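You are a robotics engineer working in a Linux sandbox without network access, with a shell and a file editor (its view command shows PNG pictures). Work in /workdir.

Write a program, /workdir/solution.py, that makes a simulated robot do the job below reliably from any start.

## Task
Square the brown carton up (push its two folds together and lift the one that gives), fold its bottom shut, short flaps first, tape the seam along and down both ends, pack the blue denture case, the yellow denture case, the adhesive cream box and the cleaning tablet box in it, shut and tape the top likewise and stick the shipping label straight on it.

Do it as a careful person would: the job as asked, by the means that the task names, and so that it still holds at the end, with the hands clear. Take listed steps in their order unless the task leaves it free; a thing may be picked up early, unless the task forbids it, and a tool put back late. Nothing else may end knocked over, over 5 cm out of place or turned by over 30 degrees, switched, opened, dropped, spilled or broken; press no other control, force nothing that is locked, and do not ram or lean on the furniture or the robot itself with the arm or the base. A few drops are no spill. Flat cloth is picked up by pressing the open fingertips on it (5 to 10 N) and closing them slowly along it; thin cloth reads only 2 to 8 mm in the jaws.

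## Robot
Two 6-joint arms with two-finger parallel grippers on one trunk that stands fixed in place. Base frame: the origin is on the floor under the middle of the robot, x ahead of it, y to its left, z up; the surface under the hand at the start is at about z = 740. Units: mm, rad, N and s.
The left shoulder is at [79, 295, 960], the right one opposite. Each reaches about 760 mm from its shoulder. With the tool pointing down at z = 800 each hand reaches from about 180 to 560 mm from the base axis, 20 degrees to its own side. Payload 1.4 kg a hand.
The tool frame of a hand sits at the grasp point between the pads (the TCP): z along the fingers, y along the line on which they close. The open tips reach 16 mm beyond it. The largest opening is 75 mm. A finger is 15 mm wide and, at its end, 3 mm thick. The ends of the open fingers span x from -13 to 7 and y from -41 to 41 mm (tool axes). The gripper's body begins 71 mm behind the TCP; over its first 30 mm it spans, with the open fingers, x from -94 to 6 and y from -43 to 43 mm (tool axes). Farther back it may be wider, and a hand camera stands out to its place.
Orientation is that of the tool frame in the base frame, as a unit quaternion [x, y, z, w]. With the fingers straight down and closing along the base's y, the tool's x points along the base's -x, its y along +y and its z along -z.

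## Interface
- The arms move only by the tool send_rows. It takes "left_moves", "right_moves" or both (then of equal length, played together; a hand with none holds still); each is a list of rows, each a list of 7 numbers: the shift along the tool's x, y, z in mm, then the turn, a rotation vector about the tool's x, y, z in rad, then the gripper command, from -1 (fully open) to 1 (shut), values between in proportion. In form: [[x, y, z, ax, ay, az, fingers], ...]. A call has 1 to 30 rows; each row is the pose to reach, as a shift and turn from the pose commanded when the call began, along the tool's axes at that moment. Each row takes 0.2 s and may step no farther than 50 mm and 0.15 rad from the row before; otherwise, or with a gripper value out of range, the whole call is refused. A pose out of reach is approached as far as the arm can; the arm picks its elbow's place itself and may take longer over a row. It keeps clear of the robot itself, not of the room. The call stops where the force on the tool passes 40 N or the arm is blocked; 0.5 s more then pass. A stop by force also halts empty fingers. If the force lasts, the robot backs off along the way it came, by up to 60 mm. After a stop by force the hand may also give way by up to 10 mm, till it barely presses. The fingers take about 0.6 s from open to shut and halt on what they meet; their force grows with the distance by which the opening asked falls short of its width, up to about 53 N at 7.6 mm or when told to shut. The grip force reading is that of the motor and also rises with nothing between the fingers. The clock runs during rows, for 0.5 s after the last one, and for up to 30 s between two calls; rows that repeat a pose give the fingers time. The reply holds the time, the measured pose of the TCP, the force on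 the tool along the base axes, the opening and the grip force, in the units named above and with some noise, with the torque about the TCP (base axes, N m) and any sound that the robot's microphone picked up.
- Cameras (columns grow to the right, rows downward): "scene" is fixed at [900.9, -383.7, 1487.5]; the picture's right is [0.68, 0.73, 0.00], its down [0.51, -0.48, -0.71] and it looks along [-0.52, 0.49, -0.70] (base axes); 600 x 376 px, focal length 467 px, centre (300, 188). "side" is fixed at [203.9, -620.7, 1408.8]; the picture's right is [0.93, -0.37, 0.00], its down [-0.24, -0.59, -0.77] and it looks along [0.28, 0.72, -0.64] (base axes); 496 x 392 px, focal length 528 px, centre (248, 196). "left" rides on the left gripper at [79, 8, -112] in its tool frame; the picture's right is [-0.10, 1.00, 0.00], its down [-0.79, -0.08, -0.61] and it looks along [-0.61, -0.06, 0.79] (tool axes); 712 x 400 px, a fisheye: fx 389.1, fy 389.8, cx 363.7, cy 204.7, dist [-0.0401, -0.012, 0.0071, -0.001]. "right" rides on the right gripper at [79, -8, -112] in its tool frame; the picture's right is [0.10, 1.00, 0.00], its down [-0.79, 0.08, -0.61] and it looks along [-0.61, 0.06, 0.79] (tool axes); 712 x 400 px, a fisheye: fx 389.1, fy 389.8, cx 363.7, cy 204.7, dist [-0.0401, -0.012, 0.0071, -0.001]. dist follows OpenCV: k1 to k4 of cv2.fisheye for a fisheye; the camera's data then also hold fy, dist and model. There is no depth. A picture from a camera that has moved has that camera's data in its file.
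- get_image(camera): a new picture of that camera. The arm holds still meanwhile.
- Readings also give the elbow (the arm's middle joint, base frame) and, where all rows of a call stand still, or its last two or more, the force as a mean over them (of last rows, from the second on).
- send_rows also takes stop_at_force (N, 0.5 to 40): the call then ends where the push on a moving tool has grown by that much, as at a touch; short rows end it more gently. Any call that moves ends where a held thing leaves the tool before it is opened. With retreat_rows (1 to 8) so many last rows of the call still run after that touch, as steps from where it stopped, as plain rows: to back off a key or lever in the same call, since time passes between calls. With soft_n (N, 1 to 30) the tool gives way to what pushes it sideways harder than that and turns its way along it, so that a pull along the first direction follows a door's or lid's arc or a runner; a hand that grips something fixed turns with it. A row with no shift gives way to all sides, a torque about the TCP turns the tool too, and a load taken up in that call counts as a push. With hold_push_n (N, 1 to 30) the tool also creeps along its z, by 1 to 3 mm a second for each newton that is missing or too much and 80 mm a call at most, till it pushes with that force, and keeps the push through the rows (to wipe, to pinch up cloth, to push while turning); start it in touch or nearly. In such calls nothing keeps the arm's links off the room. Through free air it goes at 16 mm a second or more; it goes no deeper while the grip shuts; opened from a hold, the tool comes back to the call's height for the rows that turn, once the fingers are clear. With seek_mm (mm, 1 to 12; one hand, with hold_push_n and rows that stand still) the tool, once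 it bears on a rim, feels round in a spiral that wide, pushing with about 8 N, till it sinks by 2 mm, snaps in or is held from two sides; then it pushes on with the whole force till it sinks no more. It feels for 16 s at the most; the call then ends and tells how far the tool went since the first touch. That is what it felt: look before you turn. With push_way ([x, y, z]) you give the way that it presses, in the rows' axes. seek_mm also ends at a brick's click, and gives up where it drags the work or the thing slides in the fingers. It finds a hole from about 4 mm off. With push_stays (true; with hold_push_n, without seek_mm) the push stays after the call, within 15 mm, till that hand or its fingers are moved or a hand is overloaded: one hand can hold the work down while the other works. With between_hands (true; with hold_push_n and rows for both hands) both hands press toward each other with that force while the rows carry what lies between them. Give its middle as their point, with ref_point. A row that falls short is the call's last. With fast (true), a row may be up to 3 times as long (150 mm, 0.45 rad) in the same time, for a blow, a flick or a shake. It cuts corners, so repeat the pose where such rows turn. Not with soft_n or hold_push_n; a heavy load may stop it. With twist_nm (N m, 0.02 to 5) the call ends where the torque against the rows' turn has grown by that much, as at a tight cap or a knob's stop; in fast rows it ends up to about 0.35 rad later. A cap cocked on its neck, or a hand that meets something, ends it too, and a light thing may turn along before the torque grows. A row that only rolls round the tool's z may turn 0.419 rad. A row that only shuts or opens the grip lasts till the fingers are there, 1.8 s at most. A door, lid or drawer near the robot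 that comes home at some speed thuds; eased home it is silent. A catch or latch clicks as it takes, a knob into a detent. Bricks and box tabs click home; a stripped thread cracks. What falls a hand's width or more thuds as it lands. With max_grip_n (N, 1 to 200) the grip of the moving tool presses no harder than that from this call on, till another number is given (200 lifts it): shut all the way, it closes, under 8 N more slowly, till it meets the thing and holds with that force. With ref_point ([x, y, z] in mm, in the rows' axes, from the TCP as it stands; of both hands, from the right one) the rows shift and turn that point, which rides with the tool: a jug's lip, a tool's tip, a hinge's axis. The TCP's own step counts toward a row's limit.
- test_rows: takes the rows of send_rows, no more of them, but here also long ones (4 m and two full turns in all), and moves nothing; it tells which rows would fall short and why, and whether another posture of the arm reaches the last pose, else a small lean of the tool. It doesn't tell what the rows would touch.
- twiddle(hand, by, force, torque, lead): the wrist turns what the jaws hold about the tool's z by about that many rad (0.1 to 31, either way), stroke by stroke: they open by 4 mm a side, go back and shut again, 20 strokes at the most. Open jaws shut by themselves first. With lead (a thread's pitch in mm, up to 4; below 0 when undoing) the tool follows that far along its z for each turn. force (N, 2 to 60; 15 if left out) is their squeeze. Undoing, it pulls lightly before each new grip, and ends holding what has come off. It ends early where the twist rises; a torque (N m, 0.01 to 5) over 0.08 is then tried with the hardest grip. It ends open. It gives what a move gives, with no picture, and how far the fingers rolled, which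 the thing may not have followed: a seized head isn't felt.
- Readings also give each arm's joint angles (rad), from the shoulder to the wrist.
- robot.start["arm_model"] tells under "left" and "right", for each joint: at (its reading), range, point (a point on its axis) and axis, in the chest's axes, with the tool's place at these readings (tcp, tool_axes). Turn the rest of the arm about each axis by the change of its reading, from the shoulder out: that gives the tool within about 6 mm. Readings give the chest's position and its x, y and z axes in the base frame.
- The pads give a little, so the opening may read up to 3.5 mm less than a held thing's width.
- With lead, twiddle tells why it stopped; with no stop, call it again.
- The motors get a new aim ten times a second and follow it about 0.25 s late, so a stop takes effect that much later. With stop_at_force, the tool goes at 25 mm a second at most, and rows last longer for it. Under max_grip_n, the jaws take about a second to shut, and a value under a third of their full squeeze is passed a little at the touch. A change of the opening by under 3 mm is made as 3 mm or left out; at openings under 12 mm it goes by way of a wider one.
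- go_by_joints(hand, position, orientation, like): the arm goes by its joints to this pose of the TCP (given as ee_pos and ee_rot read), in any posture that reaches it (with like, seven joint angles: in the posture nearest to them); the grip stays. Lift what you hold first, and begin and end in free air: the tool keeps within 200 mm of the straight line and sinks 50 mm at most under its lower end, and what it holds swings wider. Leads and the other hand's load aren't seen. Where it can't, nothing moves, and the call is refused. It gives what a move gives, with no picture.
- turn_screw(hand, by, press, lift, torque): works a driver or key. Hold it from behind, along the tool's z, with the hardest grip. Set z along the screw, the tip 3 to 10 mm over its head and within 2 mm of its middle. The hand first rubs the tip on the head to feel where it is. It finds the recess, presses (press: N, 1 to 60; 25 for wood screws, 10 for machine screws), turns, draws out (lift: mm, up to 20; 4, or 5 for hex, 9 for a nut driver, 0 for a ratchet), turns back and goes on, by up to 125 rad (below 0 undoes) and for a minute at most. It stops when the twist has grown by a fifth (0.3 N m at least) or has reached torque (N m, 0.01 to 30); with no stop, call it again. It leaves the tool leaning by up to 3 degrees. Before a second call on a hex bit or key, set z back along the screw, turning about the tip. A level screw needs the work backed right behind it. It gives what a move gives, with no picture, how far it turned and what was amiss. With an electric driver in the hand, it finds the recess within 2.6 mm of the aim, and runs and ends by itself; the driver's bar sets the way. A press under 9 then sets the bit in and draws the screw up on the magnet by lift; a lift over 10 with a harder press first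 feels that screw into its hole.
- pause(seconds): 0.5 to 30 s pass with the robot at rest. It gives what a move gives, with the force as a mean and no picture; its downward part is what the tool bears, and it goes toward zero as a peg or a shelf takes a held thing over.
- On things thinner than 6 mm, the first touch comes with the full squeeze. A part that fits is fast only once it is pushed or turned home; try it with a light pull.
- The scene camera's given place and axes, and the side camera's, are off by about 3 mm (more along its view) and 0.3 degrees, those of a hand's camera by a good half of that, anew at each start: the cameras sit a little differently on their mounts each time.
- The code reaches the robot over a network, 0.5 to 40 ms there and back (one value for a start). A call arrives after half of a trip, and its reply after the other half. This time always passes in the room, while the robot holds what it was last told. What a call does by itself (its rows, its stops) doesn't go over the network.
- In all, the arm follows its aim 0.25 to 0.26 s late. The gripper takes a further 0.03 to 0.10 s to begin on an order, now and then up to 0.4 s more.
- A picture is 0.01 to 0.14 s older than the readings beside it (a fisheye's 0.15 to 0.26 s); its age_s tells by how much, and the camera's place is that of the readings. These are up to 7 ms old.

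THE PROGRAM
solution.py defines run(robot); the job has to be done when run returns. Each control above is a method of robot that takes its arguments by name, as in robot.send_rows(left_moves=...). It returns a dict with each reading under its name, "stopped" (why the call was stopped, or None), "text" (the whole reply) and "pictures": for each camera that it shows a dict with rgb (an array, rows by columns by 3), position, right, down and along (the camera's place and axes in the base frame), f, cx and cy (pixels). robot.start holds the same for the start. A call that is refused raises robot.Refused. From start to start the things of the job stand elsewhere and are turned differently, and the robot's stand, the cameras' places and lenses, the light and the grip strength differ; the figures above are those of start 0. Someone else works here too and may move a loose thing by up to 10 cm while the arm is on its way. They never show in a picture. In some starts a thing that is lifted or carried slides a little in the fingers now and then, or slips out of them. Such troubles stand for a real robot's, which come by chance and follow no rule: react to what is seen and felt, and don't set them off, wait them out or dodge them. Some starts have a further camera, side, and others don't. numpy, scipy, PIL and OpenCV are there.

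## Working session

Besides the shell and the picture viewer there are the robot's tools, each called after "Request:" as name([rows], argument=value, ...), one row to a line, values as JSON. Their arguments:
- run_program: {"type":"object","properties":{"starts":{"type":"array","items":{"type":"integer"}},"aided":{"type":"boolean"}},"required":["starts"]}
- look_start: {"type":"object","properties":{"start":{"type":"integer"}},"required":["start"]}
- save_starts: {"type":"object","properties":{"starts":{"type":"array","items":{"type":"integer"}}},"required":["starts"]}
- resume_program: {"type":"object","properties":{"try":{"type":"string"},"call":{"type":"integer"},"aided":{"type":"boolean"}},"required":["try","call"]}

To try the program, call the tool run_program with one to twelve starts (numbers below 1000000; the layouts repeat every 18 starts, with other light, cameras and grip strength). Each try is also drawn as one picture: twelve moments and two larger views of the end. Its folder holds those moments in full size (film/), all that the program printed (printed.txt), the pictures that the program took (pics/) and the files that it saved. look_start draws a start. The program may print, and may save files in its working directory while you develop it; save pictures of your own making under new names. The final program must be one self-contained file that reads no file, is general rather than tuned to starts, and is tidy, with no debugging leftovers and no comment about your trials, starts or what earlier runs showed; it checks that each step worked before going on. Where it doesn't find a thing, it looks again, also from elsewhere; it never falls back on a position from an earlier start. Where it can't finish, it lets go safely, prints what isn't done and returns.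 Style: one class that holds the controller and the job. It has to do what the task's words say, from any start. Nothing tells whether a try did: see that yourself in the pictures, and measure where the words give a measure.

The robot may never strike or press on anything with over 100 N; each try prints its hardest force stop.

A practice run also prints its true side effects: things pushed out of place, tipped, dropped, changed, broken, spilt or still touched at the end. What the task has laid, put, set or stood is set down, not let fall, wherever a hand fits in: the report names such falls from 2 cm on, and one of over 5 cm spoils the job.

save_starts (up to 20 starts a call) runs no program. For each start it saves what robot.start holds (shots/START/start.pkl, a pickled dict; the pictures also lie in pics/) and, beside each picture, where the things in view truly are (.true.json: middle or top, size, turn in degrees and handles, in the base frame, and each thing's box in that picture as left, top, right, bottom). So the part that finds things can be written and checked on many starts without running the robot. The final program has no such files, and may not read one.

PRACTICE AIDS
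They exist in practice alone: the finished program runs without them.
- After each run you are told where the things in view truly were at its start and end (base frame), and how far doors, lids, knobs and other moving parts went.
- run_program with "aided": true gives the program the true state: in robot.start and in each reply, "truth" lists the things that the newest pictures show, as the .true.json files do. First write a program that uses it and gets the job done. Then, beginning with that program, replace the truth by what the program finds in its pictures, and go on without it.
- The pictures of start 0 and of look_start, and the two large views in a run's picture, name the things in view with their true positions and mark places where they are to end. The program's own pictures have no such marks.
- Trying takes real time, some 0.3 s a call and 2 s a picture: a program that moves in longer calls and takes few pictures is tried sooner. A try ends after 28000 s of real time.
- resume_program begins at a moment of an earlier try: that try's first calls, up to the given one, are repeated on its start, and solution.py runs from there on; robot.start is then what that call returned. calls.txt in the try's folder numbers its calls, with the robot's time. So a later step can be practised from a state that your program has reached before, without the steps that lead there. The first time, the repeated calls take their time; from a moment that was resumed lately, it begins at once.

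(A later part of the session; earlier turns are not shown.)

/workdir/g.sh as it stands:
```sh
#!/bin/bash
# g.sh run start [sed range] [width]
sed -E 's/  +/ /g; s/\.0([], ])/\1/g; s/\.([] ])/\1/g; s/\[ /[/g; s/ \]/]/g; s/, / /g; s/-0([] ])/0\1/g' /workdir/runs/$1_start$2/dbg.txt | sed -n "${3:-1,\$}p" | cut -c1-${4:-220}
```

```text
truly, at the start (base frame, mm): blue denture case middle [552.0, 335.0, 758.0], turned -96.0 degrees; brown carton inside top [327.0, 265.0, 813.0], turned -93.0 degrees; yellow denture case middle [540.0, 86.0, 758.0], turned -99.0 degrees; adhesive cream box middle [329.0, -118.0, 752.0], turned 128.0 degrees; cleaning tablet box middle [440.0, -116.0, 757.0], turned -7.0 degrees; shipping label middle [540.0, -62.0, 815.0], turned -80.0 degrees; brown carton left bottom flap middle [290.0, 293.0, 748.0], turned to 0.0 degrees (shut 90.0, open 0.0); brown carton front bottom flap middle [285.0, 268.0, 742.0], turned to 0.0 degrees (shut 90.0, open 0.0); brown carton left wall middle [370.0, 288.0, 748.0], turned to 2.0 degrees (shut 90.0, open 0.0); brown carton back bottom flap middle [277.0, 128.0, 751.0], turned to 0.0 degrees (shut 90.0, open 0.0); brown carton back wall middle [360.0, 123.0, 751.0], turned to 178.0 degrees (shut 90.0, open 0.0); brown carton left top flap middle [450.0, 283.0, 748.0], turned to 0.0 degrees (shut 90.0, open 0.0); brown carton right bottom flap middle [279.0, 103.0, 744.0], turned to -0.0 degrees (shut 90.0, open 0.0); brown carton front top flap middle [452.0, 258.0, 742.0], turned to 0.0 degrees (shut 90.0, open 0.0); brown carton right wall middle [359.0, 98.0, 744.0], turned to 2.0 degrees (shut 90.0, open 0.0); brown carton back top flap middle [444.0, 118.0, 751.0], turned to 0.0 degrees (shut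 90.0, open 0.0)
truly, at the end (base frame, mm): brown carton middle [372.0, 124.0, 790.0], turned 27.0 degrees; shipping label middle [407.0, 63.0, 840.0], turned -63.0 degrees; red tape gun middle [383.0, 508.0, 769.0], turned 8.0 degrees; brown carton front top flap middle [388.0, 92.0, 838.0], turned to 90.3 degrees (shut 90.0, open 0.0); brown carton right top flap middle [460.0, 87.0, 834.0], turned to 90.0 degrees (shut 90.0, open 0.0); brown carton left top flap middle [350.0, 33.0, 834.0], turned to 90.0 degrees (shut 90.0, open 0.0); door lever middle [9.0, 619.0, 1021.0], turned to -0.0 degrees (shut 0.0, open 40.0); brown carton back top flap middle [422.0, 28.0, 838.0], turned to 90.3 degrees (shut 90.0, open 0.0); brown carton right wall middle [492.0, 103.0, 790.0], turned to 89.1 degrees (shut 90.0, open 0.0); brown carton left wall middle [318.0, 17.0, 790.0], turned to 89.1 degrees (shut 90.0, open 0.0); brown carton back wall middle [438.0, -4.0, 790.0], turned to 90.9 degrees (shut 90.0, open 0.0); carton leaflet middle [712.0, 315.0, 873.0], turned -87.0 degrees
truly, parts that move: brown carton left bottom flap turns from 90 (shut) to 0 (open) degrees: 0 at the start, -0.1 to 122.8 on the way, 89.7 at the end; brown carton front bottom flap turns from 90 (shut) to 0 (open) degrees: 0 at the start, -40.7 to 90.3 on the way, 90 at the end; brown carton left wall turns from 90 (shut) to 0 (open) degrees: 2 at the start, 2 to 135 on the way, 89.1 at the end; brown carton back bottom flap turns from 90 (shut) to 0 (open) degrees: 0 at the start, -40.3 to 90.2 on the way, 90 at the end; brown carton back wall turns from 90 (shut) to 0 (open) degrees: 178 at the start, 45 to 178 on the way, 90.9 at the end; brown carton left top flap turns from 90 (shut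) to 0 (open) degrees: 0 at the start, -0.1 to 123.8 on the way, 90 at the end; brown carton right bottom flap turns from 90 (shut) to 0 (open) degrees: -0 at the start, -0 to 125.4 on the way, 89.7 at the end; brown carton front top flap turns from 90 (shut) to 0 (open) degrees: 0 at the start, -40 to 90.3 on the way, 90.3 at the end

start 403: the program ran to its end; ended at 1168 s after 690 calls; force stops 0; side effects: none; picture: runs/114_start403/film.png
truly, at the start (base frame, mm): blue denture case middle [660.0, 177.0, 758.0], turned 103.0 degrees; brown carton inside top [397.0, 88.0, 813.0], turned -77.0 degrees; yellow denture case middle [657.0, -69.0, 758.0], turned -80.0 degrees; adhesive cream box middle [512.0, -220.0, 752.0], turned -176.0 degrees; cleaning tablet box middle [394.0, -278.0, 757.0], turned -178.0 degrees; shipping label middle [666.0, -229.0, 815.0], turned -113.0 degrees; brown carton back bottom flap middle [388.0, -58.0, 751.0], turned to 0.0 degrees (shut 90.0, open 0.0); brown carton back wall middle [470.0, -39.0, 751.0], turned to 178.0 degrees (shut 90.0, open 0.0); brown carton left bottom flap middle [355.0, 103.0, 748.0], turned to 0.0 degrees (shut 90.0, open 0.0); brown carton front bottom flap middle [357.0, 78.0, 742.0], turned to 0.0 degrees (shut 90.0, open 0.0); brown carton left wall middle [432.0, 122.0, 748.0], turned to 2.0 degrees (shut 90.0, open 0.0); brown carton right top flap middle [554.0, -45.0, 744.0], turned to -0.0 degrees (shut 90.0, open 0.0); brown carton back top flap middle [552.0, -20.0, 751.0], turned to 0.0 degrees (shut 90.0, open 0.0); brown carton left top flap middle [510.0, 140.0, 748.0], turned to 0.0 degrees (shut 90.0, open 0.0); brown carton front top flap middle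 [520.0, 116.0, 742.0], turned to 0.0 degrees (shut 90.0, open 0.0); door lever middle [148.0, 471.0, 1021.0], turned to -0.0 degrees (shut 0.0, open 40.0)
truly, at the end (base frame, mm): brown carton middle [406.0, 26.0, 859.0], turned -155.0 degrees; blue denture case middle [660.0, 177.0, 758.0], turned 103.0 degrees; brown carton inside top [436.0, -40.0, 901.0], turned -155.0 degrees; yellow denture case middle [657.0, -69.0, 758.0], turned -80.0 degrees; adhesive cream box middle [512.0, -220.0, 752.0], turned -176.0 degrees; cleaning tablet box middle [394.0, -278.0, 757.0], turned -178.0 degrees; shipping label middle [666.0, -229.0, 815.0], turned -113.0 degrees; brown carton front bottom flap middle [402.0, 33.0, 942.0], turned to -13.1 degrees (shut 90.0, open 0.0); red tape gun middle [519.0, 323.0, 769.0], turned 2.0 degrees; brown carton left bottom flap middle [513.0, -4.0, 937.0], turned to 16.7 degrees (shut 90.0, open 0.0); brown carton right bottom flap middle [376.0, -68.0, 918.0], turned to 66.3 degrees (shut 90.0, open 0.0); brown carton left wall middle [522.0, 0.0, 859.0], turned to 88.6 degrees (shut 90.0, open 0.0); brown carton front top flap middle [406.0, 25.0, 775.0], turned to 1.5 degrees (shut 90.0, open 0.0); brown carton right wall middle [346.0, -81.0, 859.0], turned to 88.6 degrees (shut 90.0, open 0.0); brown carton back bottom flap middle [465.0, -111.0, 942.0], turned to -9.2 degrees (shut 90.0, open 0.0); brown carton back wall middle [463.0, -106.0, 859.0], turned to 91.4 degrees (shut 90.0, open 0.0)
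truly, parts that move: brown carton back bottom flap turns from 90 (shut) to 0 (open) degrees: 0 at the start, -39.9 to 3.5 on the way, -9.2 at the end; brown carton back wall turns from 90 (shut) to 0 (open) degrees: 178 at the start, 45 to 178 on the way, 91.4 at the end; brown carton left bottom flap turns from 90 (shut) to 0 (open) degrees: 0 at the start, 0 to 32.7 on the way, 16.7 at the end; brown carton front bottom flap turns from 90 (shut) to 0 (open) degrees: 0 at the start, -41.3 to 1.3 on the way, -13.1 at the end; brown carton left wall turns from 90 (shut) to 0 (open) degrees: 2 at the start, 2 to 135 on the way, 88.6 at the end; brown carton right top flap turns from 90 (shut) to 0 (open) degrees: -0 at the start, -0 to -0 on the way, -0 at the end; brown carton back top flap turns from 90 (shut) to 0 (open) degrees: 0 at the start, -0.3 to 1.6 on the way, 0.7 at the end; brown carton left top flap turns from 90 (shut) to 0 (open) degrees: 0 at the start, 0 to 0 on the way, -0 at the end
Not done, as the short flaps don't stay folded: shutting and taping its bottom, turning it over, packing it, shutting and taping its top, sticking the label on

start 404: the program ran to its end; ended at 1527 s after 1086 calls; force stops 0; side effects: none; picture: runs/114_start404/film.png
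truly, at the start (base frame, mm): blue denture case middle [607.0, 265.0, 758.0], turned -104.0 degrees; brown carton inside top [358.0, 228.0, 813.0], turned -87.0 degrees; yellow denture case middle [599.0, 162.0, 758.0], turned -87.0 degrees; adhesive cream box middle [420.0, -134.0, 752.0], turned -11.0 degrees; cleaning tablet box middle [599.0, 30.0, 757.0], turned -82.0 degrees; shipping label middle [543.0, -113.0, 815.0], turned -110.0 degrees; brown carton left bottom flap middle [319.0, 251.0, 748.0], turned to 0.0 degrees (shut 90.0, open 0.0); brown carton front bottom flap middle [317.0, 226.0, 742.0], turned to 0.0 degrees (shut 90.0, open 0.0); brown carton left wall middle [399.0, 255.0, 748.0], turned to 2.0 degrees (shut 90.0, open 0.0); brown carton back bottom flap middle [323.0, 86.0, 751.0], turned to 0.0 degrees (shut 90.0, open 0.0); brown carton left top flap middle [479.0, 259.0, 748.0], turned to 0.0 degrees (shut 90.0, open 0.0); brown carton back wall middle [407.0, 90.0, 751.0], turned to 178.0 degrees (shut 90.0, open 0.0); brown carton front top flap middle [484.0, 234.0, 742.0], turned to 0.0 degrees (shut 90.0, open 0.0); brown carton right bottom flap middle [328.0, 62.0, 744.0], turned to -0.0 degrees (shut 90.0, open 0.0); brown carton right wall middle [408.0, 65.0, 744.0], turned to 2.0 degrees (shut 90.0, open 0.0); brown carton back top flap middle [490.0, 94.0, 751.0], turned to 0.0 degrees (shut 90.0, open 0.0)
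truly, at the end (base frame, mm): brown carton middle [395.0, 75.0, 790.0], turned 26.0 degrees; brown carton inside top [427.0, 11.0, 748.0], turned 26.0 degrees; shipping label middle [423.0, 7.0, 840.0], turned -63.0 degrees; red tape gun middle [471.0, 461.0, 769.0], turned -5.0 degrees; brown carton front top flap middle [411.0, 43.0, 838.0], turned to 90.2 degrees (shut 90.0, open 0.0); brown carton right top flap middle [482.0, 38.0, 834.0], turned to 89.9 degrees (shut 90.0, open 0.0); brown carton right wall middle [514.0, 54.0, 790.0], turned to 89.5 degrees (shut 90.0, open 0.0); brown carton front bottom flap middle [411.0, 43.0, 742.0], turned to 90.0 degrees (shut 90.0, open 0.0); brown carton left top flap middle [372.0, -16.0, 834.0], turned to 89.9 degrees (shut 90.0, open 0.0); brown carton back top flap middle [444.0, -21.0, 838.0], turned to 89.9 degrees (shut 90.0, open 0.0); brown carton left wall middle [340.0, -32.0, 790.0], turned to 89.5 degrees (shut 90.0, open 0.0); door lever middle [81.0, 620.0, 1021.0], turned to -0.0 degrees (shut 0.0, open 40.0); brown carton back wall middle [459.0, -53.0, 790.0], turned to 90.5 degrees (shut 90.0, open 0.0); carton leaflet middle [767.0, 278.0, 873.0], turned -93.0 degrees
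truly, parts that move: brown carton left bottom flap turns from 90 (shut) to 0 (open) degrees: 0 at the start, 0 to 127.9 on the way, 89.7 at the end; brown carton front bottom flap turns from 90 (shut) to 0 (open) degrees: 0 at the start, -40.6 to 90.4 on the way, 90 at the end; brown carton left wall turns from 90 (shut) to 0 (open) degrees: 2 at the start, 2 to 135 on the way, 89.5 at the end; brown carton back bottom flap turns from 90 (shut) to 0 (open) degrees: 0 at the start, -40.3 to 90 on the way, 90 at the end; brown carton left top flap turns from 90 (shut) to 0 (open) degrees: 0 at the start, 0 to 123 on the way, 89.9 at the end; brown carton back wall turns from 90 (shut) to 0 (open) degrees: 178 at the start, 45 to 178 on the way, 90.5 at the end; brown carton front top flap turns from 90 (shut) to 0 (open) degrees: 0 at the start, -40.6 to 90.4 on the way, 90.2 at the end; brown carton right bottom flap turns from 90 (shut) to 0 (open) degrees: -0 at the start, -0 to 130.7 on the way, 89.7 at the end

start 405: the program ran to its end; ended at 1621 s after 1133 calls; force stops 0; side effects: none; picture: runs/114_start405/film.png
truly, at the start (base frame, mm): blue denture case middle [650.0, 214.0, 758.0], turned 112.0 degrees; brown carton inside top [440.0, 152.0, 813.0], turned -89.0 degrees; yellow denture case middle [664.0, 67.0, 758.0], turned -92.0 degrees; adhesive cream box middle [473.0, -258.0, 752.0], turned 24.0 degrees; cleaning tablet box middle [667.0, -18.0, 757.0], turned -179.0 degrees; shipping label middle [604.0, -194.0, 815.0], turned -89.0 degrees; brown carton left bottom flap middle [402.0, 177.0, 748.0], turned to 0.0 degrees (shut 90.0, open 0.0); brown carton front bottom flap middle [398.0, 151.0, 742.0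], turned to 0.0 degrees (shut 90.0, open 0.0); brown carton back bottom flap middle [401.0, 12.0, 751.0], turned to 0.0 degrees (shut 90.0, open 0.0); brown carton right bottom flap middle [405.0, -13.0, 744.0], turned to -0.0 degrees (shut 90.0, open 0.0); brown carton left wall middle [481.0, 178.0, 748.0], turned to 2.0 degrees (shut 90.0, open 0.0); brown carton back wall middle [485.0, 13.0, 751.0], turned to 178.0 degrees (shut 90.0, open 0.0); brown carton right wall middle [485.0, -12.0, 744.0], turned to 2.0 degrees (shut 90.0, open 0.0); brown carton left top flap middle [561.0, 180.0, 748.0], turned to 0.0 degrees (shut 90.0, open 0.0); brown carton front top flap middle [566.0, 155.0, 742.0], turned to 0.0 degrees (shut 90.0, open 0.0); brown carton back top flap middle [569.0, 15.0, 751.0], turned to 0.0 degrees (shut 90.0, open 0.0)
truly, at the end (base frame, mm): brown carton middle [412.0, 115.0, 790.0], turned 19.0 degrees; shipping label middle [435.0, 45.0, 840.0], turned -71.0 degrees; brown carton front top flap middle [424.0, 81.0, 838.0], turned to 90.2 degrees (shut 90.0, open 0.0); red tape gun middle [526.0, 366.0, 769.0], turned 7.0 degrees; brown carton left top flap middle [378.0, 27.0, 834.0], turned to 89.9 degrees (shut 90.0, open 0.0); brown carton right top flap middle [494.0, 67.0, 834.0], turned to 89.9 degrees (shut 90.0, open 0.0); brown carton back top flap middle [448.0, 13.0, 838.0], turned to 90.3 degrees (shut 90.0, open 0.0); brown carton left wall middle [344.0, 16.0, 790.0], turned to 89.9 degrees (shut 90.0, open 0.0); brown carton right wall middle [528.0, 79.0, 790.0], turned to 89.9 degrees (shut 90.0, open 0.0); brown carton back wall middle [459.0, -21.0, 790.0], turned to 90.1 degrees (shut 90.0, open 0.0); door lever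 middle [118.0, 503.0, 1021.0], turned to -0.0 degrees (shut 0.0, open 40.0); carton leaflet middle [811.0, 160.0, 873.0], turned -89.0 degrees
truly, parts that move: brown carton left bottom flap turns from 90 (shut) to 0 (open) degrees: 0 at the start, 0 to 124.8 on the way, 89.7 at the end; brown carton front bottom flap turns from 90 (shut) to 0 (open) degrees: 0 at the start, -40.7 to 90.3 on the way, 90.1 at the end; brown carton back bottom flap turns from 90 (shut) to 0 (open) degrees: 0 at the start, -40.4 to 90.2 on the way, 90 at the end; brown carton right bottom flap turns from 90 (shut) to 0 (open) degrees: -0 at the start, -0 to 125.2 on the way, 89.7 at the end; brown carton left wall turns from 90 (shut) to 0 (open) degrees: 2 at the start, 2 to 135 on the way, 89.9 at the end; brown carton back wall turns from 90 (shut) to 0 (open) degrees: 178 at the start, 45 to 178 on the way, 90.1 at the end; brown carton right wall turns from 90 (shut) to 0 (open) degrees: 2 at the start, 2 to 135 on the way, 89.9 at the end; brown carton left top flap turns from 90 (shut) to 0 (open) degrees: 0 at the start, 0 to 120.6 on the way, 89.9 at the end

start 406: the program ran to its end; ended at 1654 s after 1227 calls; force stops 0; side effects: none; picture: runs/114_start406/film.png
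truly, at the start (base frame, mm): brown carton middle [409.0, 100.0, 742.0], turned -88.0 degrees; blue denture case middle [578.0, 234.0, 758.0], turned 177.0 degrees; brown carton inside top [367.0, 99.0, 813.0], turned -88.0 degrees; yellow denture case middle [598.0, 107.0, 758.0], turned -109.0 degrees; adhesive cream box middle [437.0, -239.0, 752.0], turned -120.0 degrees; cleaning tablet box middle [575.0, -43.0, 757.0], turned -79.0 degrees; shipping label middle [558.0, -181.0, 815.0], turned -111.0 degrees; brown carton left bottom flap middle [328.0, 123.0, 748.0], turned to 0.0 degrees (shut 90.0, open 0.0); brown carton left wall middle [408.0, 125.0, 748.0], turned to 2.0 degrees (shut 90.0, open 0.0); brown carton front bottom flap middle [325.0, 97.0, 742.0], turned to 0.0 degrees (shut 90.0, open 0.0); brown carton left top flap middle [488.0, 128.0, 748.0], turned to 0.0 degrees (shut 90.0, open 0.0); brown carton front top flap middle [493.0, 103.0, 742.0], turned to 0.0 degrees (shut 90.0, open 0.0); red tape gun middle [468.0, 367.0, 769.0], turned 14.0 degrees; brown carton back bottom flap middle [331.0, -43.0, 751.0], turned to 0.0 degrees (shut 90.0, open 0.0); brown carton back wall middle [414.0, -39.0, 751.0], turned to 178.0 degrees (shut 90.0, open 0.0); brown carton right bottom flap middle [335.0, -67.0, 744.0], turned to -0.0 degrees (shut 90.0, open 0.0)
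truly, at the end (base frame, mm): brown carton middle [384.0, 99.0, 790.0], turned 24.0 degrees; shipping label middle [417.0, 33.0, 840.0], turned -66.0 degrees; brown carton front top flap middle [398.0, 66.0, 838.0], turned to 90.2 degrees (shut 90.0, open 0.0); brown carton right top flap middle [469.0, 58.0, 834.0], turned to 89.9 degrees (shut 90.0, open 0.0); red tape gun middle [467.0, 368.0, 769.0], turned 14.0 degrees; brown carton left top flap middle [357.0, 8.0, 834.0], turned to 89.9 degrees (shut 90.0, open 0.0); brown carton right wall middle [502.0, 73.0, 790.0], turned to 89.7 degrees (shut 90.0, open 0.0); brown carton back top flap middle [428.0, 0.0, 838.0], turned to 90.0 degrees (shut 90.0, open 0.0); brown carton left wall middle [325.0, -7.0, 790.0], turned to 89.7 degrees (shut 90.0, open 0.0); brown carton back wall middle [443.0, -32.0, 790.0], turned to 90.3 degrees (shut 90.0, open 0.0); door lever middle [58.0, 484.0, 1021.0], turned to -0.0 degrees (shut 0.0, open 40.0); carton leaflet middle [775.0, 127.0, 873.0], turned -84.0 degrees
truly, parts that move: brown carton left bottom flap turns from 90 (shut) to 0 (open) degrees: 0 at the start, 0 to 121.8 on the way, 89.7 at the end; brown carton left wall turns from 90 (shut) to 0 (open) degrees: 2 at the start, 2 to 135 on the way, 89.7 at the end; brown carton front bottom flap turns from 90 (shut) to 0 (open) degrees: 0 at the start, -40.6 to 90.3 on the way, 90.1 at the end; brown carton left top flap turns from 90 (shut) to 0 (open) degrees: 0 at the start, 0 to 127.9 on the way, 89.9 at the end; brown carton front top flap turns from 90 (shut) to 0 (open) degrees: 0 at the start, -40 to 90.3 on the way, 90.2 at the end; brown carton back bottom flap turns from 90 (shut) to 0 (open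) degrees: 0 at the start, -40.9 to 90 on the way, 90 at the end; brown carton back wall turns from 90 (shut) to 0 (open) degrees: 178 at the start, 45 to 178 on the way, 90.3 at the end; brown carton right bottom flap turns from 90 (shut) to 0 (open) degrees: -0 at the start, -0 to 125 on the way, 89.7 at the end

start 407: the program ran to its end; ended at 1670 s after 1195 calls; force stops 0; side effects: none; picture: runs/114_start407/film.png
truly, at the start (base frame, mm): blue denture case middle [625.0, 256.0, 758.0], turned -80.0 degrees; brown carton inside top [406.0, 208.0, 813.0], turned -84.0 degrees; yellow denture case middle [636.0, 142.0, 758.0], turned -87.0 degrees; adhesive cream box middle [417.0, -96.0, 752.0], turned 42.0 degrees; cleaning tablet box middle [620.0, 37.0, 757.0], turned -95.0 degrees; shipping label middle [598.0, -124.0, 815.0], turned -84.0 degrees; brown carton left bottom flap middle [366.0, 230.0, 748.0], turned to 0.0 degrees (shut 90.0, open 0.0); brown carton front bottom flap middle [365.0, 204.0, 742.0], turned to 0.0 degrees (shut 90.0, open 0.0); brown carton left wall middle [446.0, 238.0, 748.0], turned to 2.0 degrees (shut 90.0, open 0.0); brown carton back bottom flap middle [379.0, 65.0, 751.0], turned to 0.0 degrees (shut 90.0, open 0.0); brown carton left top flap middle [525.0, 246.0, 748.0], turned to 0.0 degrees (shut 90.0, open 0.0); brown carton front top flap middle [532.0, 221.0, 742.0], turned to 0.0 degrees (shut 90.0, open 0.0); brown carton back wall middle [463.0, 74.0, 751.0], turned to 178.0 degrees (shut 90.0, open 0.0); brown carton right bottom flap middle [386.0, 40.0, 744.0], turned to -0.0 degrees (shut 90.0, open 0.0); brown carton right wall middle [465.0, 48.0, 744.0], turned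 to 2.0 degrees (shut 90.0, open 0.0); red tape gun middle [470.0, 428.0, 769.0], turned 11.0 degrees
truly, at the end (base frame, mm): brown carton middle [385.0, 103.0, 790.0], turned 26.0 degrees; shipping label middle [418.0, 41.0, 840.0], turned -64.0 degrees; red tape gun middle [468.0, 428.0, 769.0], turned 10.0 degrees; brown carton front top flap middle [401.0, 71.0, 838.0], turned to 90.2 degrees (shut 90.0, open 0.0); brown carton right top flap middle [473.0, 65.0, 834.0], turned to 89.9 degrees (shut 90.0, open 0.0); brown carton right wall middle [505.0, 81.0, 790.0], turned to 89.1 degrees (shut 90.0, open 0.0); brown carton left top flap middle [362.0, 12.0, 834.0], turned to 89.9 degrees (shut 90.0, open 0.0); brown carton back top flap middle [434.0, 6.0, 838.0], turned to 90.2 degrees (shut 90.0, open 0.0); brown carton left wall middle [331.0, -4.0, 790.0], turned to 89.1 degrees (shut 90.0, open 0.0); brown carton back wall middle [450.0, -26.0, 790.0], turned to 90.9 degrees (shut 90.0, open 0.0); door lever middle [57.0, 531.0, 1021.0], turned to -0.0 degrees (shut 0.0, open 40.0); carton leaflet middle [775.0, 246.0, 873.0], turned -84.0 degrees
truly, parts that move: brown carton left bottom flap turns from 90 (shut) to 0 (open) degrees: 0 at the start, 0 to 122.9 on the way, 89.7 at the end; brown carton front bottom flap turns from 90 (shut) to 0 (open) degrees: 0 at the start, -41 to 90.4 on the way, 89.9 at the end; brown carton left wall turns from 90 (shut) to 0 (open) degrees: 2 at the start, 2 to 135 on the way, 89.1 at the end; brown carton back bottom flap turns from 90 (shut) to 0 (open) degrees: 0 at the start, -40.5 to 90 on the way, 90 at the end; brown carton left top flap turns from 90 (shut) to 0 (open) degrees: 0 at the start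, 0 to 123.1 on the way, 89.9 at the end; brown carton front top flap turns from 90 (shut) to 0 (open) degrees: 0 at the start, -40.6 to 90.3 on the way, 90.2 at the end; brown carton back wall turns from 90 (shut) to 0 (open) degrees: 178 at the start, 45 to 178 on the way, 90.9 at the end; brown carton right bottom flap turns from 90 (shut) to 0 (open) degrees: -0 at the start, -0 to 125.4 on the way, 89.7 at the end
```

```bash
cd /workdir; export OMP_NUM_THREADS=1; (for s in 406 407 405 400 397; do python3 replay.py src/dev_114.py runs/114_start$s; done > /tmp/rb.txt 2>&1 &) ; python3 replay.py src/dev_114.py runs/114_start403; ./g.sh 114 403 1,\$ 170 | grep -n "" | sed -n '40,200p'
```

```text
Not done, as the short flaps don't stay folded: shutting and taping its bottom, turning it over, packing it, shutting and taping its top, sticking the label on
114_start403 same 690 calls, worst 0 left 0
40:184 hoist |l [434 -19 935] e [0 -3 0] 1 F [0 0 -1]
41:185 hoist |l [465 -8 969] e [-2 2 -5] 1 F [0 0 -1]
42:186 hoist |l [426 -13 993] e [-2 5 -8] 2 F [0 0 0]
43:187 hoist |l [386 -22 1005] e [0 3 0] 0 F [0 0 0]
44:188 hoist |l [432 -17 992] e [-1 -1 5] 1 F [0 0 1]
45:189 hoist |l [480 -9 970] e [3 -1 1] 1 F [0 0 1]
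46:190 hoist |l [510 -3 945] e [-2 -2 3] 0 F [0 0 0]
47: seen 199 carton q95
48:STAGE 199 298s the long flaps don't stay folded
49:STAGE 199 298s the short flaps don't stay folded
50:station [418.1 -44.8 23.2 0.6] 29.3
51: [35 32.7 11.3 35] 0 [0]
52:STAGE 199 298s the carton doesn't get to its place
53:set [418.1 -44.8 23.2] right 21.8
54:205 gripped |r [378 -10 945] e [0 0 0] 0 F [0 0 1]
55:208 set |r [397 22 944] e [-1 0 0] 0 F [0 0 1]
56: seen 217 carton q94
57:STAGE 217 332s the long flaps don't stay out
58:pair left [-35.4 0.1 0.3] 19.1
59:pair right [16.5 21.6 -0.7] 6.2
60:pair left [-50 1.4 0.2] 18.7
61:pair right [13.4 -0.1 -0.7] 19.6
62:223 spread |l [11 96 81] e [0 -2 2] 0 F [0 0 0] |r [4 -95 75] e [0 -1 0] 2 F [0 0 0]
63: seen 232 carton q93
64:pair left [4.9 -41.5 -108.2 -14.8 9] 4.3
65:pair right [16.8 8.4 98.7 0.5 21.7] 13.5
66:pair left [2.2 -51.1 -90.4 -13.6 11.6] 1.6
67:pair right [11 5.9 87 3.6 28.6] 14.5
68:BLOCKED 245 26.6 6.5
69:246 short 62 |l [71 -2 88] e [18 -2 18] 5 F [-5 -1 -4] |r [-58 -3 69] e [-6 -3 -1] 2 F [4 1 -3]
70: seen 254 carton q93
71:STAGE 254 414s the short flaps don't stay folded
72:station [441.4 -38.5 23.6 4.9] 51.7
73: [35 34.3 34.2 35] 0 [0]
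74:STAGE 254 414s the carton doesn't get to its place
75:set [441.4 -38.5 23.6] left 24.3
76:260 gripped |l [381 23 942] e [-1 0 -1] 0 F [0 0 1]
77:263 set |l [410 32 942] e [-1 -2 0] 1 F [0 1 1]
78: seen 272 carton q95
79:pair left [5.8 -35.2 -117.1 0 6] -5.6
80:pair right [39.8 25.6 137.6 -24 1] 3.7
81:pair left [6.3 -41.3 -110.9 -13.9 10.6] 0.8
82:pair right [18.9 3.4 136.5 -12.4 21.3] 12.2
83:BLOCKED 282 25.8 17.3
84:283 short 15 |l [56 7 90] e [-28 7 -5] 6 F [-1 0 1] |r [-67 2 102] e [17 2 7] 4 F [0 0 0]
85: seen 293 carton q89
86:STAGE 293 492s the short flaps don't stay folded
87:station [441.4 -38.5 23.6 4.9] 51.7
88: [35 34.3 34.2 35] 0 [0]
89:STAGE 293 492s the carton doesn't get to its place
90:set [441.4 -38.5 23.6] left 24.0
91:299 gripped |l [376 21 940] e [0 -1 -2] 0 F [0 1 1]
92:302 set |l [411 34 941] e [-1 0 -2] 0 F [0 0 2]
93: seen 311 carton q94
94:pair left [5.2 -38.1 -114.3 -1.7 11.9] -1.8
95:pair right [31.8 28 138.6 -17 -0.3] 5.0
96:pair left [5.8 -39.3 -113.8 -6.7 11.9] -1.4
97:pair right [21.5 15.9 145.6 -11.5 11.8] 10.5
98:BLOCKED 322 27.2 7.1
99:323 short 27 |l [50 4 80] e [-25 4 -12] 6 F [-1 0 0] |r [-68 -1 89] e [6 -1 -3] 1 F [0 0 0]
100: seen 333 carton q88
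101:STAGE 333 575s TROUBLE the short flaps don't stay folded
102: seen 340 carton q93
103: seen 347 carton q91
104: seen 347 gun q87
105:STAGE 347 584s the long flaps don't stay folded
106:STAGE 347 584s the short flaps don't stay folded
107:station [441.4 -38.5 23.6 4.9] 51.7
108: [35 34.3 34.2 35] 0 [0]
109:STAGE 347 584s the carton doesn't get to its place
110:set [441.4 -38.5 23.6] right 22.7
111:352 gripped |r [430 -123 942] e [0 1 0] 0 F [0 -1 2]
112:355 set |r [478 -109 942] e [0 0 0] 0 F [0 0 2]
113: seen 364 carton q93
114:pair left [7 -39.3 -111.7 -8.2 8.5] -2.4
115:pair right [17.5 5.7 145.9 -7.5 21.9] 12.3
116:pair left [6 -43.5 -103.9 -4.9 10.3] -4.1
117:pair right [17.1 6.4 141.3 -7.7 19.4] 12.8
118:BLOCKED 374 25.9 20.5
119:375 short 15 |l [58 5 89] e [-26 5 -6] 5 F [-1 0 0] |r [-65 1 104] e [20 1 9] 4 F [0 0 0]
120: seen 385 carton q93
121:STAGE 385 662s the short flaps don't stay folded
122:station [441.4 -38.5 23.6 4.9] 51.7
123: [35 34.3 34.2 35] 0 [0]
124:STAGE 385 662s the carton doesn't get to its place
125:set [441.4 -38.5 23.6] left 24.0
126:391 gripped |l [381 23 940] e [0 0 -3] 0 F [0 1 2]
127:394 set |l [412 34 941] e [0 0 -2] 0 F [0 0 1]
128: seen 403 carton q94
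129:pair left [5.9 -37.6 -116 0.6 10.2] -4.6
130:pair right [39.2 32.3 136.2 -22.6 -6.2] 2.6
131:pair left [6 -38.7 -114.6 -3.4 10.6] -3.0
132:pair right [33 24.4 140.9 -20 2.4] 7.1
133:BLOCKED 420 25.7 10.9
134:421 short 97 |l [63 -3 62] e [16 -3 20] 4 F [-4 1 -6] |r [-57 2 35] e [-10 2 -6] 3 F [2 -1 -6]
135: seen 429 carton q91
136:STAGE 429 745s long flaps
137:station [441.4 -38.5 23.6 4.9] 51.7
138: [35 34.3 34.2 35] 0 [0]
139:long [73.5 -76 -27.8 -0.6 22.2] 11.3
140:434 gripped |r [-61 -83 93] e [0 0 0] 0 F [-5 -1 2]
141:437 set |r [-61 -84 93] e [0 0 -1] 0 F [-2 -1 1]
142:447 shorts |l [2 16 44] e [2 -6 2] 1 F [-1 -1 0]
143:BLOCKED 454 8.9 26.3
144:STAGE 455 777s TROUBLE the right flap doesn't fold
145: seen 464 carton q91
146: seen 471 carton q90
147: seen 471 gun q92
148:STAGE 471 798s the long flaps don't stay folded
149:STAGE 471 798s the short flaps don't stay folded
150:station [441.4 -38.5 23.6 4.9] 51.7
151: [35 34.3 34.2 35] 0 [0]
152:pair left [18.5 -5.2 63.7 -1.5 1.3] -12.4
153:pair right [17.8 3.6 147.8 -6.7 19.1] -13.3
154:pair left [5.3 -49.3 -93.7 -14.1 12.2] 1.5
155:pair right [9.2 9.5 94.1 3.9 18.2] 14.7
156:BLOCKED 480 27.1 24.4
157:481 short 15 |l [55 5 90] e [-29 5 -5] 6 F [0 0 1] |r [-59 0 101] e [25 0 6] 6 F [0 0 0]
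158: seen 490 carton q92
159:STAGE 490 848s the short flaps don't stay folded
160:station [441.4 -38.5 23.6 4.9] 51.7
161: [35 34.3 34.2 35] 0 [0]
162:STAGE 490 848s the carton doesn't get to its place
163:set [441.4 -38.5 23.6] left 24.0
164:496 gripped |l [374 20 941] e [-1 -1 -1] 0 F [0 1 2]
165:499 set |l [412 34 943] e [0 0 1] 0 F [0 -1 0]
166: seen 508 carton q93
167:pair left [4.9 -40.7 -113.1 -8.6 10.6] 0.8
168:pair right [17.7 5.3 141.4 -7.1 19.6] 13.6
169:pair left [4.8 -44 -112.3 -13.3 13.2] 2.7
170:pair right [17.7 5.1 143.4 -7 20.8] 13.6
171:BLOCKED 518 26.8 19.4
172:519 short 15 |l [56 4 92] e [-28 4 -3] 5 F [-1 0 1] |r [-67 3 104] e [18 3 9] 4 F [1 0 -1]
173: seen 529 carton q93
174:STAGE 529 927s the short flaps don't stay folded
175:station [441.4 -38.5 23.6 4.9] 51.7
176: [35 34.3 34.2 35] 0 [0]
177:STAGE 529 927s the carton doesn't get to its place
178:set [441.4 -38.5 23.6] left 23.9
179:535 gripped |l [373 22 944] e [-2 -2 2] 0 F [0 0 0]
180:538 set |l [411 33 945] e [-2 -1 2] 0 F [1 0 -1]
181: seen 547 carton q94
182:pair left [5.3 -39.9 -115.3 -0.5 11.1] -3.2
183:pair right [36.3 23 138.1 -21.3 3.3] 6.0
184:pair left [5.7 -42.3 -112.8 -11.6 11.2] 0.8
185:pair right [17.2 4.6 139 -3.7 19.9] 13.8
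186:567 short 121 |l [61 -3 18] e [8 -3 -5] 2 F [0 0 0] |r [-65 -2 10] e [-12 -2 -13] 4 F [1 0 -3]
187: seen 576 carton q92
188:STAGE 576 1013s long flaps
189:station [441.4 -38.5 23.6 4.9] 51.7
190: [35 34.3 34.2 35] 0 [0]
191:long [71.5 -76 -29.4 0.1 13.9] 8.6
192:581 gripped |r [-61 -80 92] e [0 -1 -2] 0 F [1 0 0]
193:584 set |r [-61 -79 91] e [0 0 -3] 0 F [-2 0 1]
194:594 shorts |l [2 12 41] e [2 -2 -1] 0 F [0 -1 -1]
195:BLOCKED 600 6.3 32.1
196:STAGE 601 1048s TROUBLE the right flap doesn't fold
197: seen 610 carton q90
198: seen 617 carton q94
199: seen 617 gun q91
200:STAGE 617 1068s the long flaps don't stay folded
```

View /workdir/runs/114_start403/film.png

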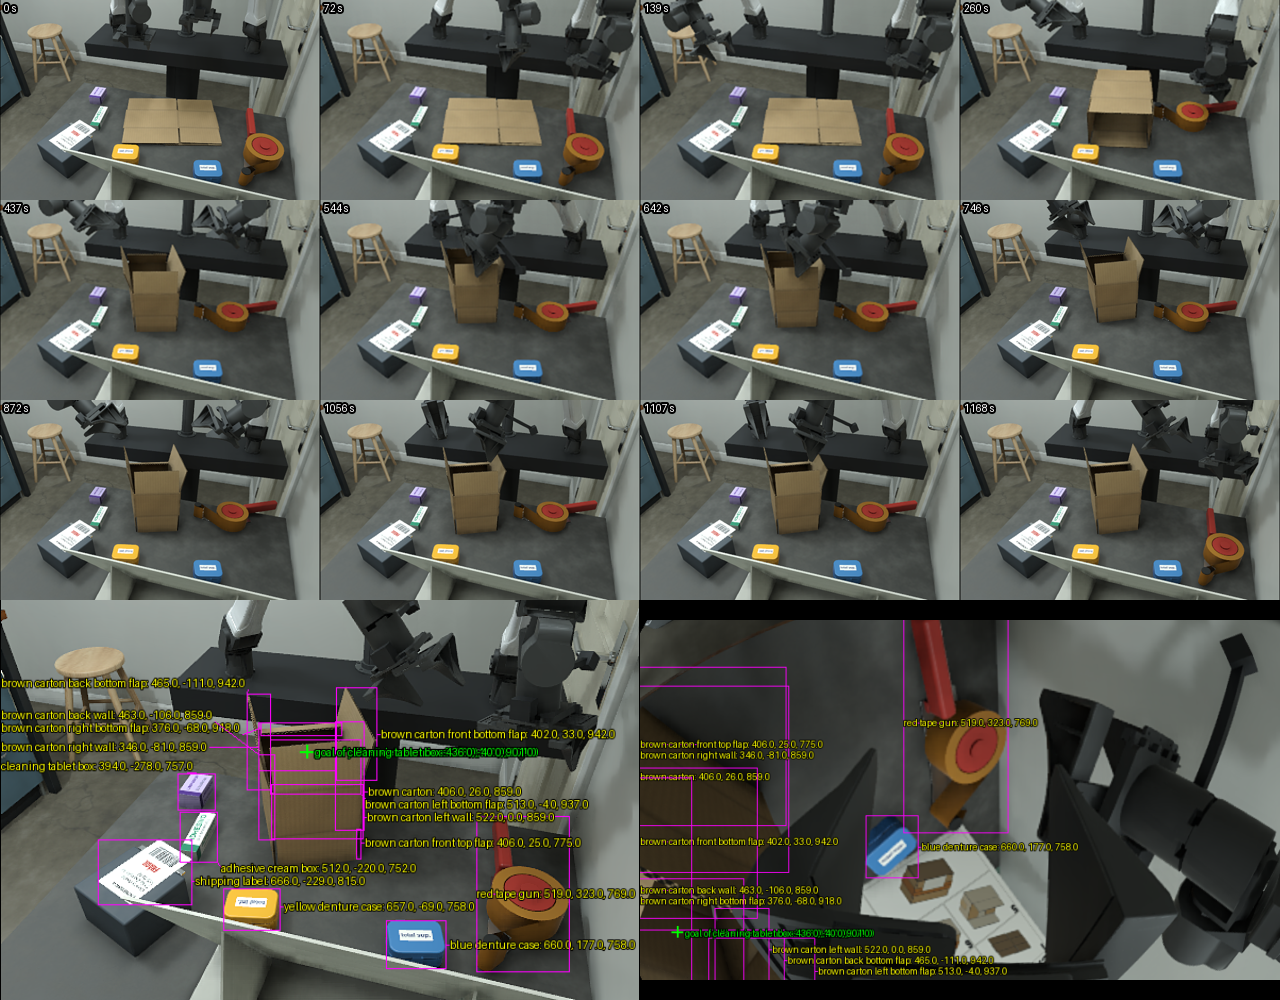

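```bash
cd /workdir; cat f/50_close.py
```

```text
    # Folding

    def carton_room(self, x, y, yaw):
        """How much room the standing carton has on its way to that place."""
        *pose, half = body(self.at["carton"], 118)
        way = between(pose, level(x, y, yaw, pose[0][2]), vec(0.3, 0.65, 1))
        return least(box_room(way, half, self.room("carton")), self.on_bench(outline(row(way, [-1]), half, 2)) + 30)

    def set_carton(self, target):
        """One hand takes the standing carton by a long flap and sets it there."""
        share, lift, out = np.array([(0, 0, 110), (0, 0, 52), (0, 4, 52), (0.33, 4, 52),
                                     (0.67, 4, 52), (1, 4, 52), (1, 0, 52), (1, 0, 115)]).T
        way, room, plans = shifted(between(self.at["carton"], target, share), times(lift, EZ)), self.room("carton"), []
        for hand, facing, side in itertools.product(HANDS, FACINGS[1::2], (-1, 1)):
            def gripping(slant, along):
                return flap_grip(way, facing, self.upper[facing // 90], slant, along, out, side)

            def score(slant, along):
                spheres = self.spheres(hand, gripping(slant, along), 45)
                short_flaps = map(flap, [way] * 2, FACINGS[::2], self.upper[::2])
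                spare = least(self.gaps(spheres, room).min(-1), clearance(spheres, short_flaps) + 10, 25)
                return spare - (abs(slant) / 8 + abs(along) / 4)[:, 0]

            grip, best = search(score, (-60, 60), (-50, 50), crowd=24, rounds=4)
            plans.append((best, hand, gripping(*grip)))
        best, hand, path = max(plans, key=lambda plan: plan[0])
        say("set", placing(target), hand, best)  #DEV
        self.make_way(hand, path, outline(way, TUBE))
        self.travel(hand, row(path, 0), 45)
        self.follow(20, **{hand: row(path, 1)})
        self.jaws(hand, 0)
        self.check_grip(hand)
        self.show("gripped", hand[0])  #DEV
        self.move(10, **{hand: row(path, slice(2, 7))})
        self.settle(hand)
        self.show("set", hand[0])  #DEV
        self.jaws(hand, 30)
        self.move(**{hand: row(path, -1)})
        self.put_carton(target)

    def bring_carton(self, target):
        self.insist(lambda: self.set_carton(target), lambda: apart(self.at["carton"], target) < 25,
                    "the carton doesn't get to its place")

    def spread_long_flaps(self):
        """Bends both long flaps outward, so that they are out of the short ones' way."""
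        carton, first = self.at["carton"], dict(zip(HANDS, self.upper[1::2]))
        room = self.room("carton") + self.things["carton"][1::2]

        def gripping(hand, slant, along, side):
            angles = vec(first[hand], first[hand], -42, SPREAD, SPREAD)
            return flap_grip(carton, 90 * SIDE[hand], angles, slant, along, vec(105, 52, 52, 52, 110), side)

        def arm(hand, *way):
            spheres = self.spheres(hand, gripping(hand, *way), 36)
            return spheres, least(self.gaps(spheres, room), 20).min(-1) - np.abs(vec(*way)).sum((-1, -2)) / 40

        ways = self.plan_pair(arm, (-50, 50), (-50, 50), (-1, 1))

        def hands(k):
            return {hand: row(gripping(hand, *way), k) for hand, way in ways.items()}

        self.travel_both(hands(0), 45)
        self.settle(*HANDS, rounds=1)
        self.move(8, **hands(1))
        self.opening.update(left=0, right=0)
        self.move(**hands([1] * 4))
        self.check_grip(*HANDS)
        self.move(**hands(2))
        self.show("spread", "lr", carton)  #DEV
        self.relax(*HANDS)
        self.move(**hands(3))
        self.opening.update(left=30, right=30)
        self.move(**hands([3, 3, 3, 3, 4]))
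        self.put_carton(carton, (self.upper[0], SPREAD, self.upper[2], SPREAD))

    def open_wide(self):
        self.insist(self.spread_long_flaps, lambda: self.upper[1::2].max() < -6, "the long flaps don't stay out")

    def fold_short_flaps(self):
        """A hand to each flap, so that their pushes cancel. They go well past level, as the card springs back."""
        self.bring_carton(self.taping_place())
        self.open_wide()
        carton, facing = self.at["carton"], {"left": 0, "right": 180}
        room = self.room("carton") + self.things["carton"][2::2]
        folding, out = np.r_[-20, -32, np.linspace(-20, 121, 13)], np.r_[92, 62, np.linspace(53, 47, 13)]

        def pushing(hand, x, y, roll, dx, dy):
            share = np.linspace(0, 1, 15)
            axes = leaning(x + share * dx + (out - 60).clip(0) / 3, y + share * dy, roll)
            return tool_at(on_flap(carton, facing[hand], folding, 0, out), axes)

        def arm(hand, *way):
            spheres = self.spheres(hand, pushing(hand, *way))
            flaps = [flap(carton, end, folding.clip(-5)) for end in (0, 180)]
            gaps = least(self.gaps(spheres, room), self.slant_gaps(spheres, *flaps), 18)
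            return spheres, gaps.min(-1) - (np.hypot(*way[:2]) / 5 + np.hypot(*way[3:]) / 30)[:, 0]

        ways = self.plan_pair(arm, (-40, 60), (-60, 60), (-180, 180), (-30, 30), (-30, 30))

        def hands(k):
            return {hand: row(pushing(hand, *way), k) for hand, way in ways.items()}

        self.travel_both(hands(0), 0)
        self.follow(25, **hands([0, 1]))
        for k, angle in enumerate(folding[2:], 2):
            for hand in HANDS:
                self.press(hand, -np.clip(angle / 3, 0, 4.5) * flap(carton, facing[hand], angle)[1][:, 0])
            if not self.follow(20, **hands(k)):
                break
        self.call("pause", seconds=8)
        self.show("short %d" % folding[k], "lr", carton)  #DEV
        self.relax(*HANDS)
        self.move(20, **hands([*range(k, min(k, 5), -1), 0]))
        self.put_carton(carton, np.where((1, 0, 1, 0), 0.6 * max(angle, 0), self.upper))

    def roll_right_flap(self, target):
        """The right hand sets the carton to the target by its right flap, and rolls that over the short flaps while
        the left hand keeps them down. Gives its grip, which it keeps."""
        carton, room, (_, other, _, spread) = self.at["carton"], self.room("carton"), self.upper
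        rolled = np.linspace(spread, 60, 4)

        def spanning(sideways, lean, across):
            axes = turn(EX, sideways) @ turn(EY, lean) @ frame(-EZ, EX)
            return within(target, tool_at(vec(0, across, np.full(4, 42)), axes))

        def score(slant, along, *span):
            free = joined(flap_grip(carton, -90, spread, slant, along, vec(100, 52)),
                          flap_grip(target, -90, 44, slant, along, vec(52, 115)))
            right = self.spheres("right", flap_grip(target, -90, rolled, slant, along), 4)
            left = self.spheres("left", spanning(*span), 75)
            coming = self.spheres("left", withdrawn(spanning(*span), vec(0, 24, 50, 125)), 75)
            spare = least(self.gaps(self.spheres("right", free, 45), room).min(-1),
                          self.gaps(right, room, [left]).min(-1), self.gaps(coming, room).min(-1),
                          clearance(right, [body(target), flap(target, 90, -2)]) + 11,
                          clearance(coming, [flap(target, 90, other)]) + 5,
                          clearance(left, [flap(target, -90, rolled)]) + 5, 20)
            return spare - (abs(along / 20) + abs(span[0] + 29) / 6 + abs(span[1] / 3) + abs(span[2] / 20))[:, 0]

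        way, _ = search(score, (50, 84), (-76, -35), (-37, 10), (-4, 4), (0, 40))
        say("long", way, search.best)  #DEV
        grip, holding = way[:2], row(spanning(*way[2:]), 0)
        taking, rolling = flap_grip(carton, -90, spread, *grip, vec(100, 52)), flap_grip(target, -90, rolled, *grip)
        self.make_way("right", joined(row(taking, 0), row(rolling, 0)))
        self.travel("right", row(taking, 0), 45)
        self.follow(20, right=row(taking, 1))
        self.jaws("right", 0)
        self.check_grip("right")
        self.show("gripped", "r", carton)  #DEV
        self.move(10, right=shifted(joined(self.goal["right"], row(rolling, [0, 0])), times(vec(3, 3, 0), EZ)))
        self.settle("right")
        self.show("set", "r", target)  #DEV
        self.put_carton(target)
        if spread < 15:
            self.travel("left", withdrawn(holding, 125), 75)
            if not (self.follow(25, left=withdrawn(holding, 25)) and self.follow(10, left=holding)):
                raise RuntimeError("the left hand doesn't get down to the short flaps")
            self.settle("left", rounds=1)
            self.show("shorts", "l", target)  #DEV
            if not self.follow(16, left=holding, right=row(rolling, [1, 2, 3])):
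                self.relax(*HANDS)
                self.move(right=row(rolling, 0))
                raise RuntimeError("the right flap doesn't fold")
            self.show("roll", "lr", target)  #DEV
            self.relax("left")
            self.move(left=withdrawn(holding, 125))
        self.put_carton(target, (80, other, 80, 60))
        return grip

    def fold_left_flap(self, grip):
        """The left hand pushes the last flap over, while the right, in that grip on its own flap, holds against it."""
        carton, room, first = self.at["carton"], self.room("carton"), self.upper[1]
        folding = np.linspace(first - 20, 97, 12)
        yielding = flap_grip(carton, -90, np.interp(folding, (-5, 15, 35), (60, 52, 43)), *grip)

        def pushing(along, x, y, roll, dx, dy):
            share = np.linspace(0, 1, 12)
            return tool_at(on_flap(carton, 90, folding, along, 52), leaning(x + share * dx, y + share * dy, roll))

        def score(*way):
            left, right = self.spheres("left", pushing(*way)), self.spheres("right", yielding, 4)
            pushed = flap(carton, 90, folding.clip(first - 5))
            gaps = least(self.gaps(left, room, [right]), self.slant_gaps(left, pushed), 18)
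            return gaps.min(-1) - (abs(way[0]) / 10 + np.hypot(*way[1:3]) / 6 + np.hypot(*way[4:]) / 30)[:, 0]

        way, _ = search(score, (-70, 0), (-40, 60), (-60, 60), (-180, 180), (-30, 30), (-30, 30))
        say("second", way, search.best)  #DEV
        path = pushing(*way)
        self.travel("left", shifted(row(path, 0), carton[1] @ vec(0, 20, 50)), 0)
        self.follow(30, left=shifted(row(path, 0), 15 * carton[1][:, 1]))
        self.show("outside", "lr", carton)  #DEV
        for k, angle in enumerate(folding):
            force = np.clip((angle - first) / 3, 0, 5.7) * flap(carton, 90, angle)[1][:, 0]
            self.press("left", -force)
            self.press("right", force * (1, 1, 0))
            self.move(20, left=row(path, k), right=row(yielding, k))
            self.correct("left")
            self.show("push %d" % angle, "lr", carton)  #DEV
            if self.behind("right") > 30:
                self.relax(*HANDS)
                self.move(left=row(path, np.arange(k, -1, -1)), right=row(yielding, k))
                raise RuntimeError("the left flap doesn't fold")
        self.relax("right")
        self.jaws("right", 25)
        self.move(right=flap_grip(carton, -90, vec(40, 25), *grip, 115))
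        self.show("both", "lr", carton)  #DEV
        self.relax("left")
        self.move(left=joined(row(path, [10, 8, 6]), shifted(row(path, 6), 70 * EZ)))
        self.put_carton(carton, (80, 52, 80, 32))

    def hold_shut(self):
        """The right hand comes down on the rims of both long flaps."""
        carton = self.at["carton"]
        path = across_seam(carton, 15, vec(11, -4, -32, -20, 0), vec(100, 72, 60, 34, 0), vec(60, 60, 56, 44, 38))
        self.make_way("right", path)
        self.travel("right", row(path, 0), 14)
        for k in range(1, 5):
            self.follow(12, right=row(path, k))
            self.show("down", "r", carton)  #DEV
        self.relax("right")
        self.press("right", -11 * EZ, HEEL)
        self.settle("right", rounds=1)
        self.follow(12, right=row(path, -1))
        self.put_carton(carton, np.full(4, 90))
        self.show("hold", "r", carton)  #DEV

    def lift_off(self):
        """The right hand leaves the seam, straight up from where it is."""
        self.relax("right")
        path = shifted(self.pose("right"), apply(self.at["carton"][1], vec(0, vec(0, 0, -4, -93), vec(4, 4, 28, 55))))
        if not (self.move(right=path) or self.move(right=row(path, -1))):
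            raise RuntimeError("the right hand doesn't get off the seam")

    def fold_flaps(self):
        if self.upper[3] < 15:
            self.insist(self.fold_short_flaps, lambda: self.upper[::2].min() > 50, "the short flaps don't stay folded")
        self.stage("long flaps")  #DEV
        self.station = self.taping_place()
        self.fold_left_flap(self.roll_right_flap(self.station))

    def shut_end(self):
        """Folds the flaps in, the short ones first, and has the right hand hold them all down."""
        def folded():
            return self.upper.min() > 70 or self.upper[1::2].min() > 15 and apart(self.at["carton"], self.station) < 45

        self.insist(self.fold_flaps, folded, "the long flaps don't stay folded")
        self.stage("hold")  #DEV
        self.hold_shut()
        self.seek("carton")
        if self.upper.min() < 70:
            raise RuntimeError("the long flaps don't shut")
```

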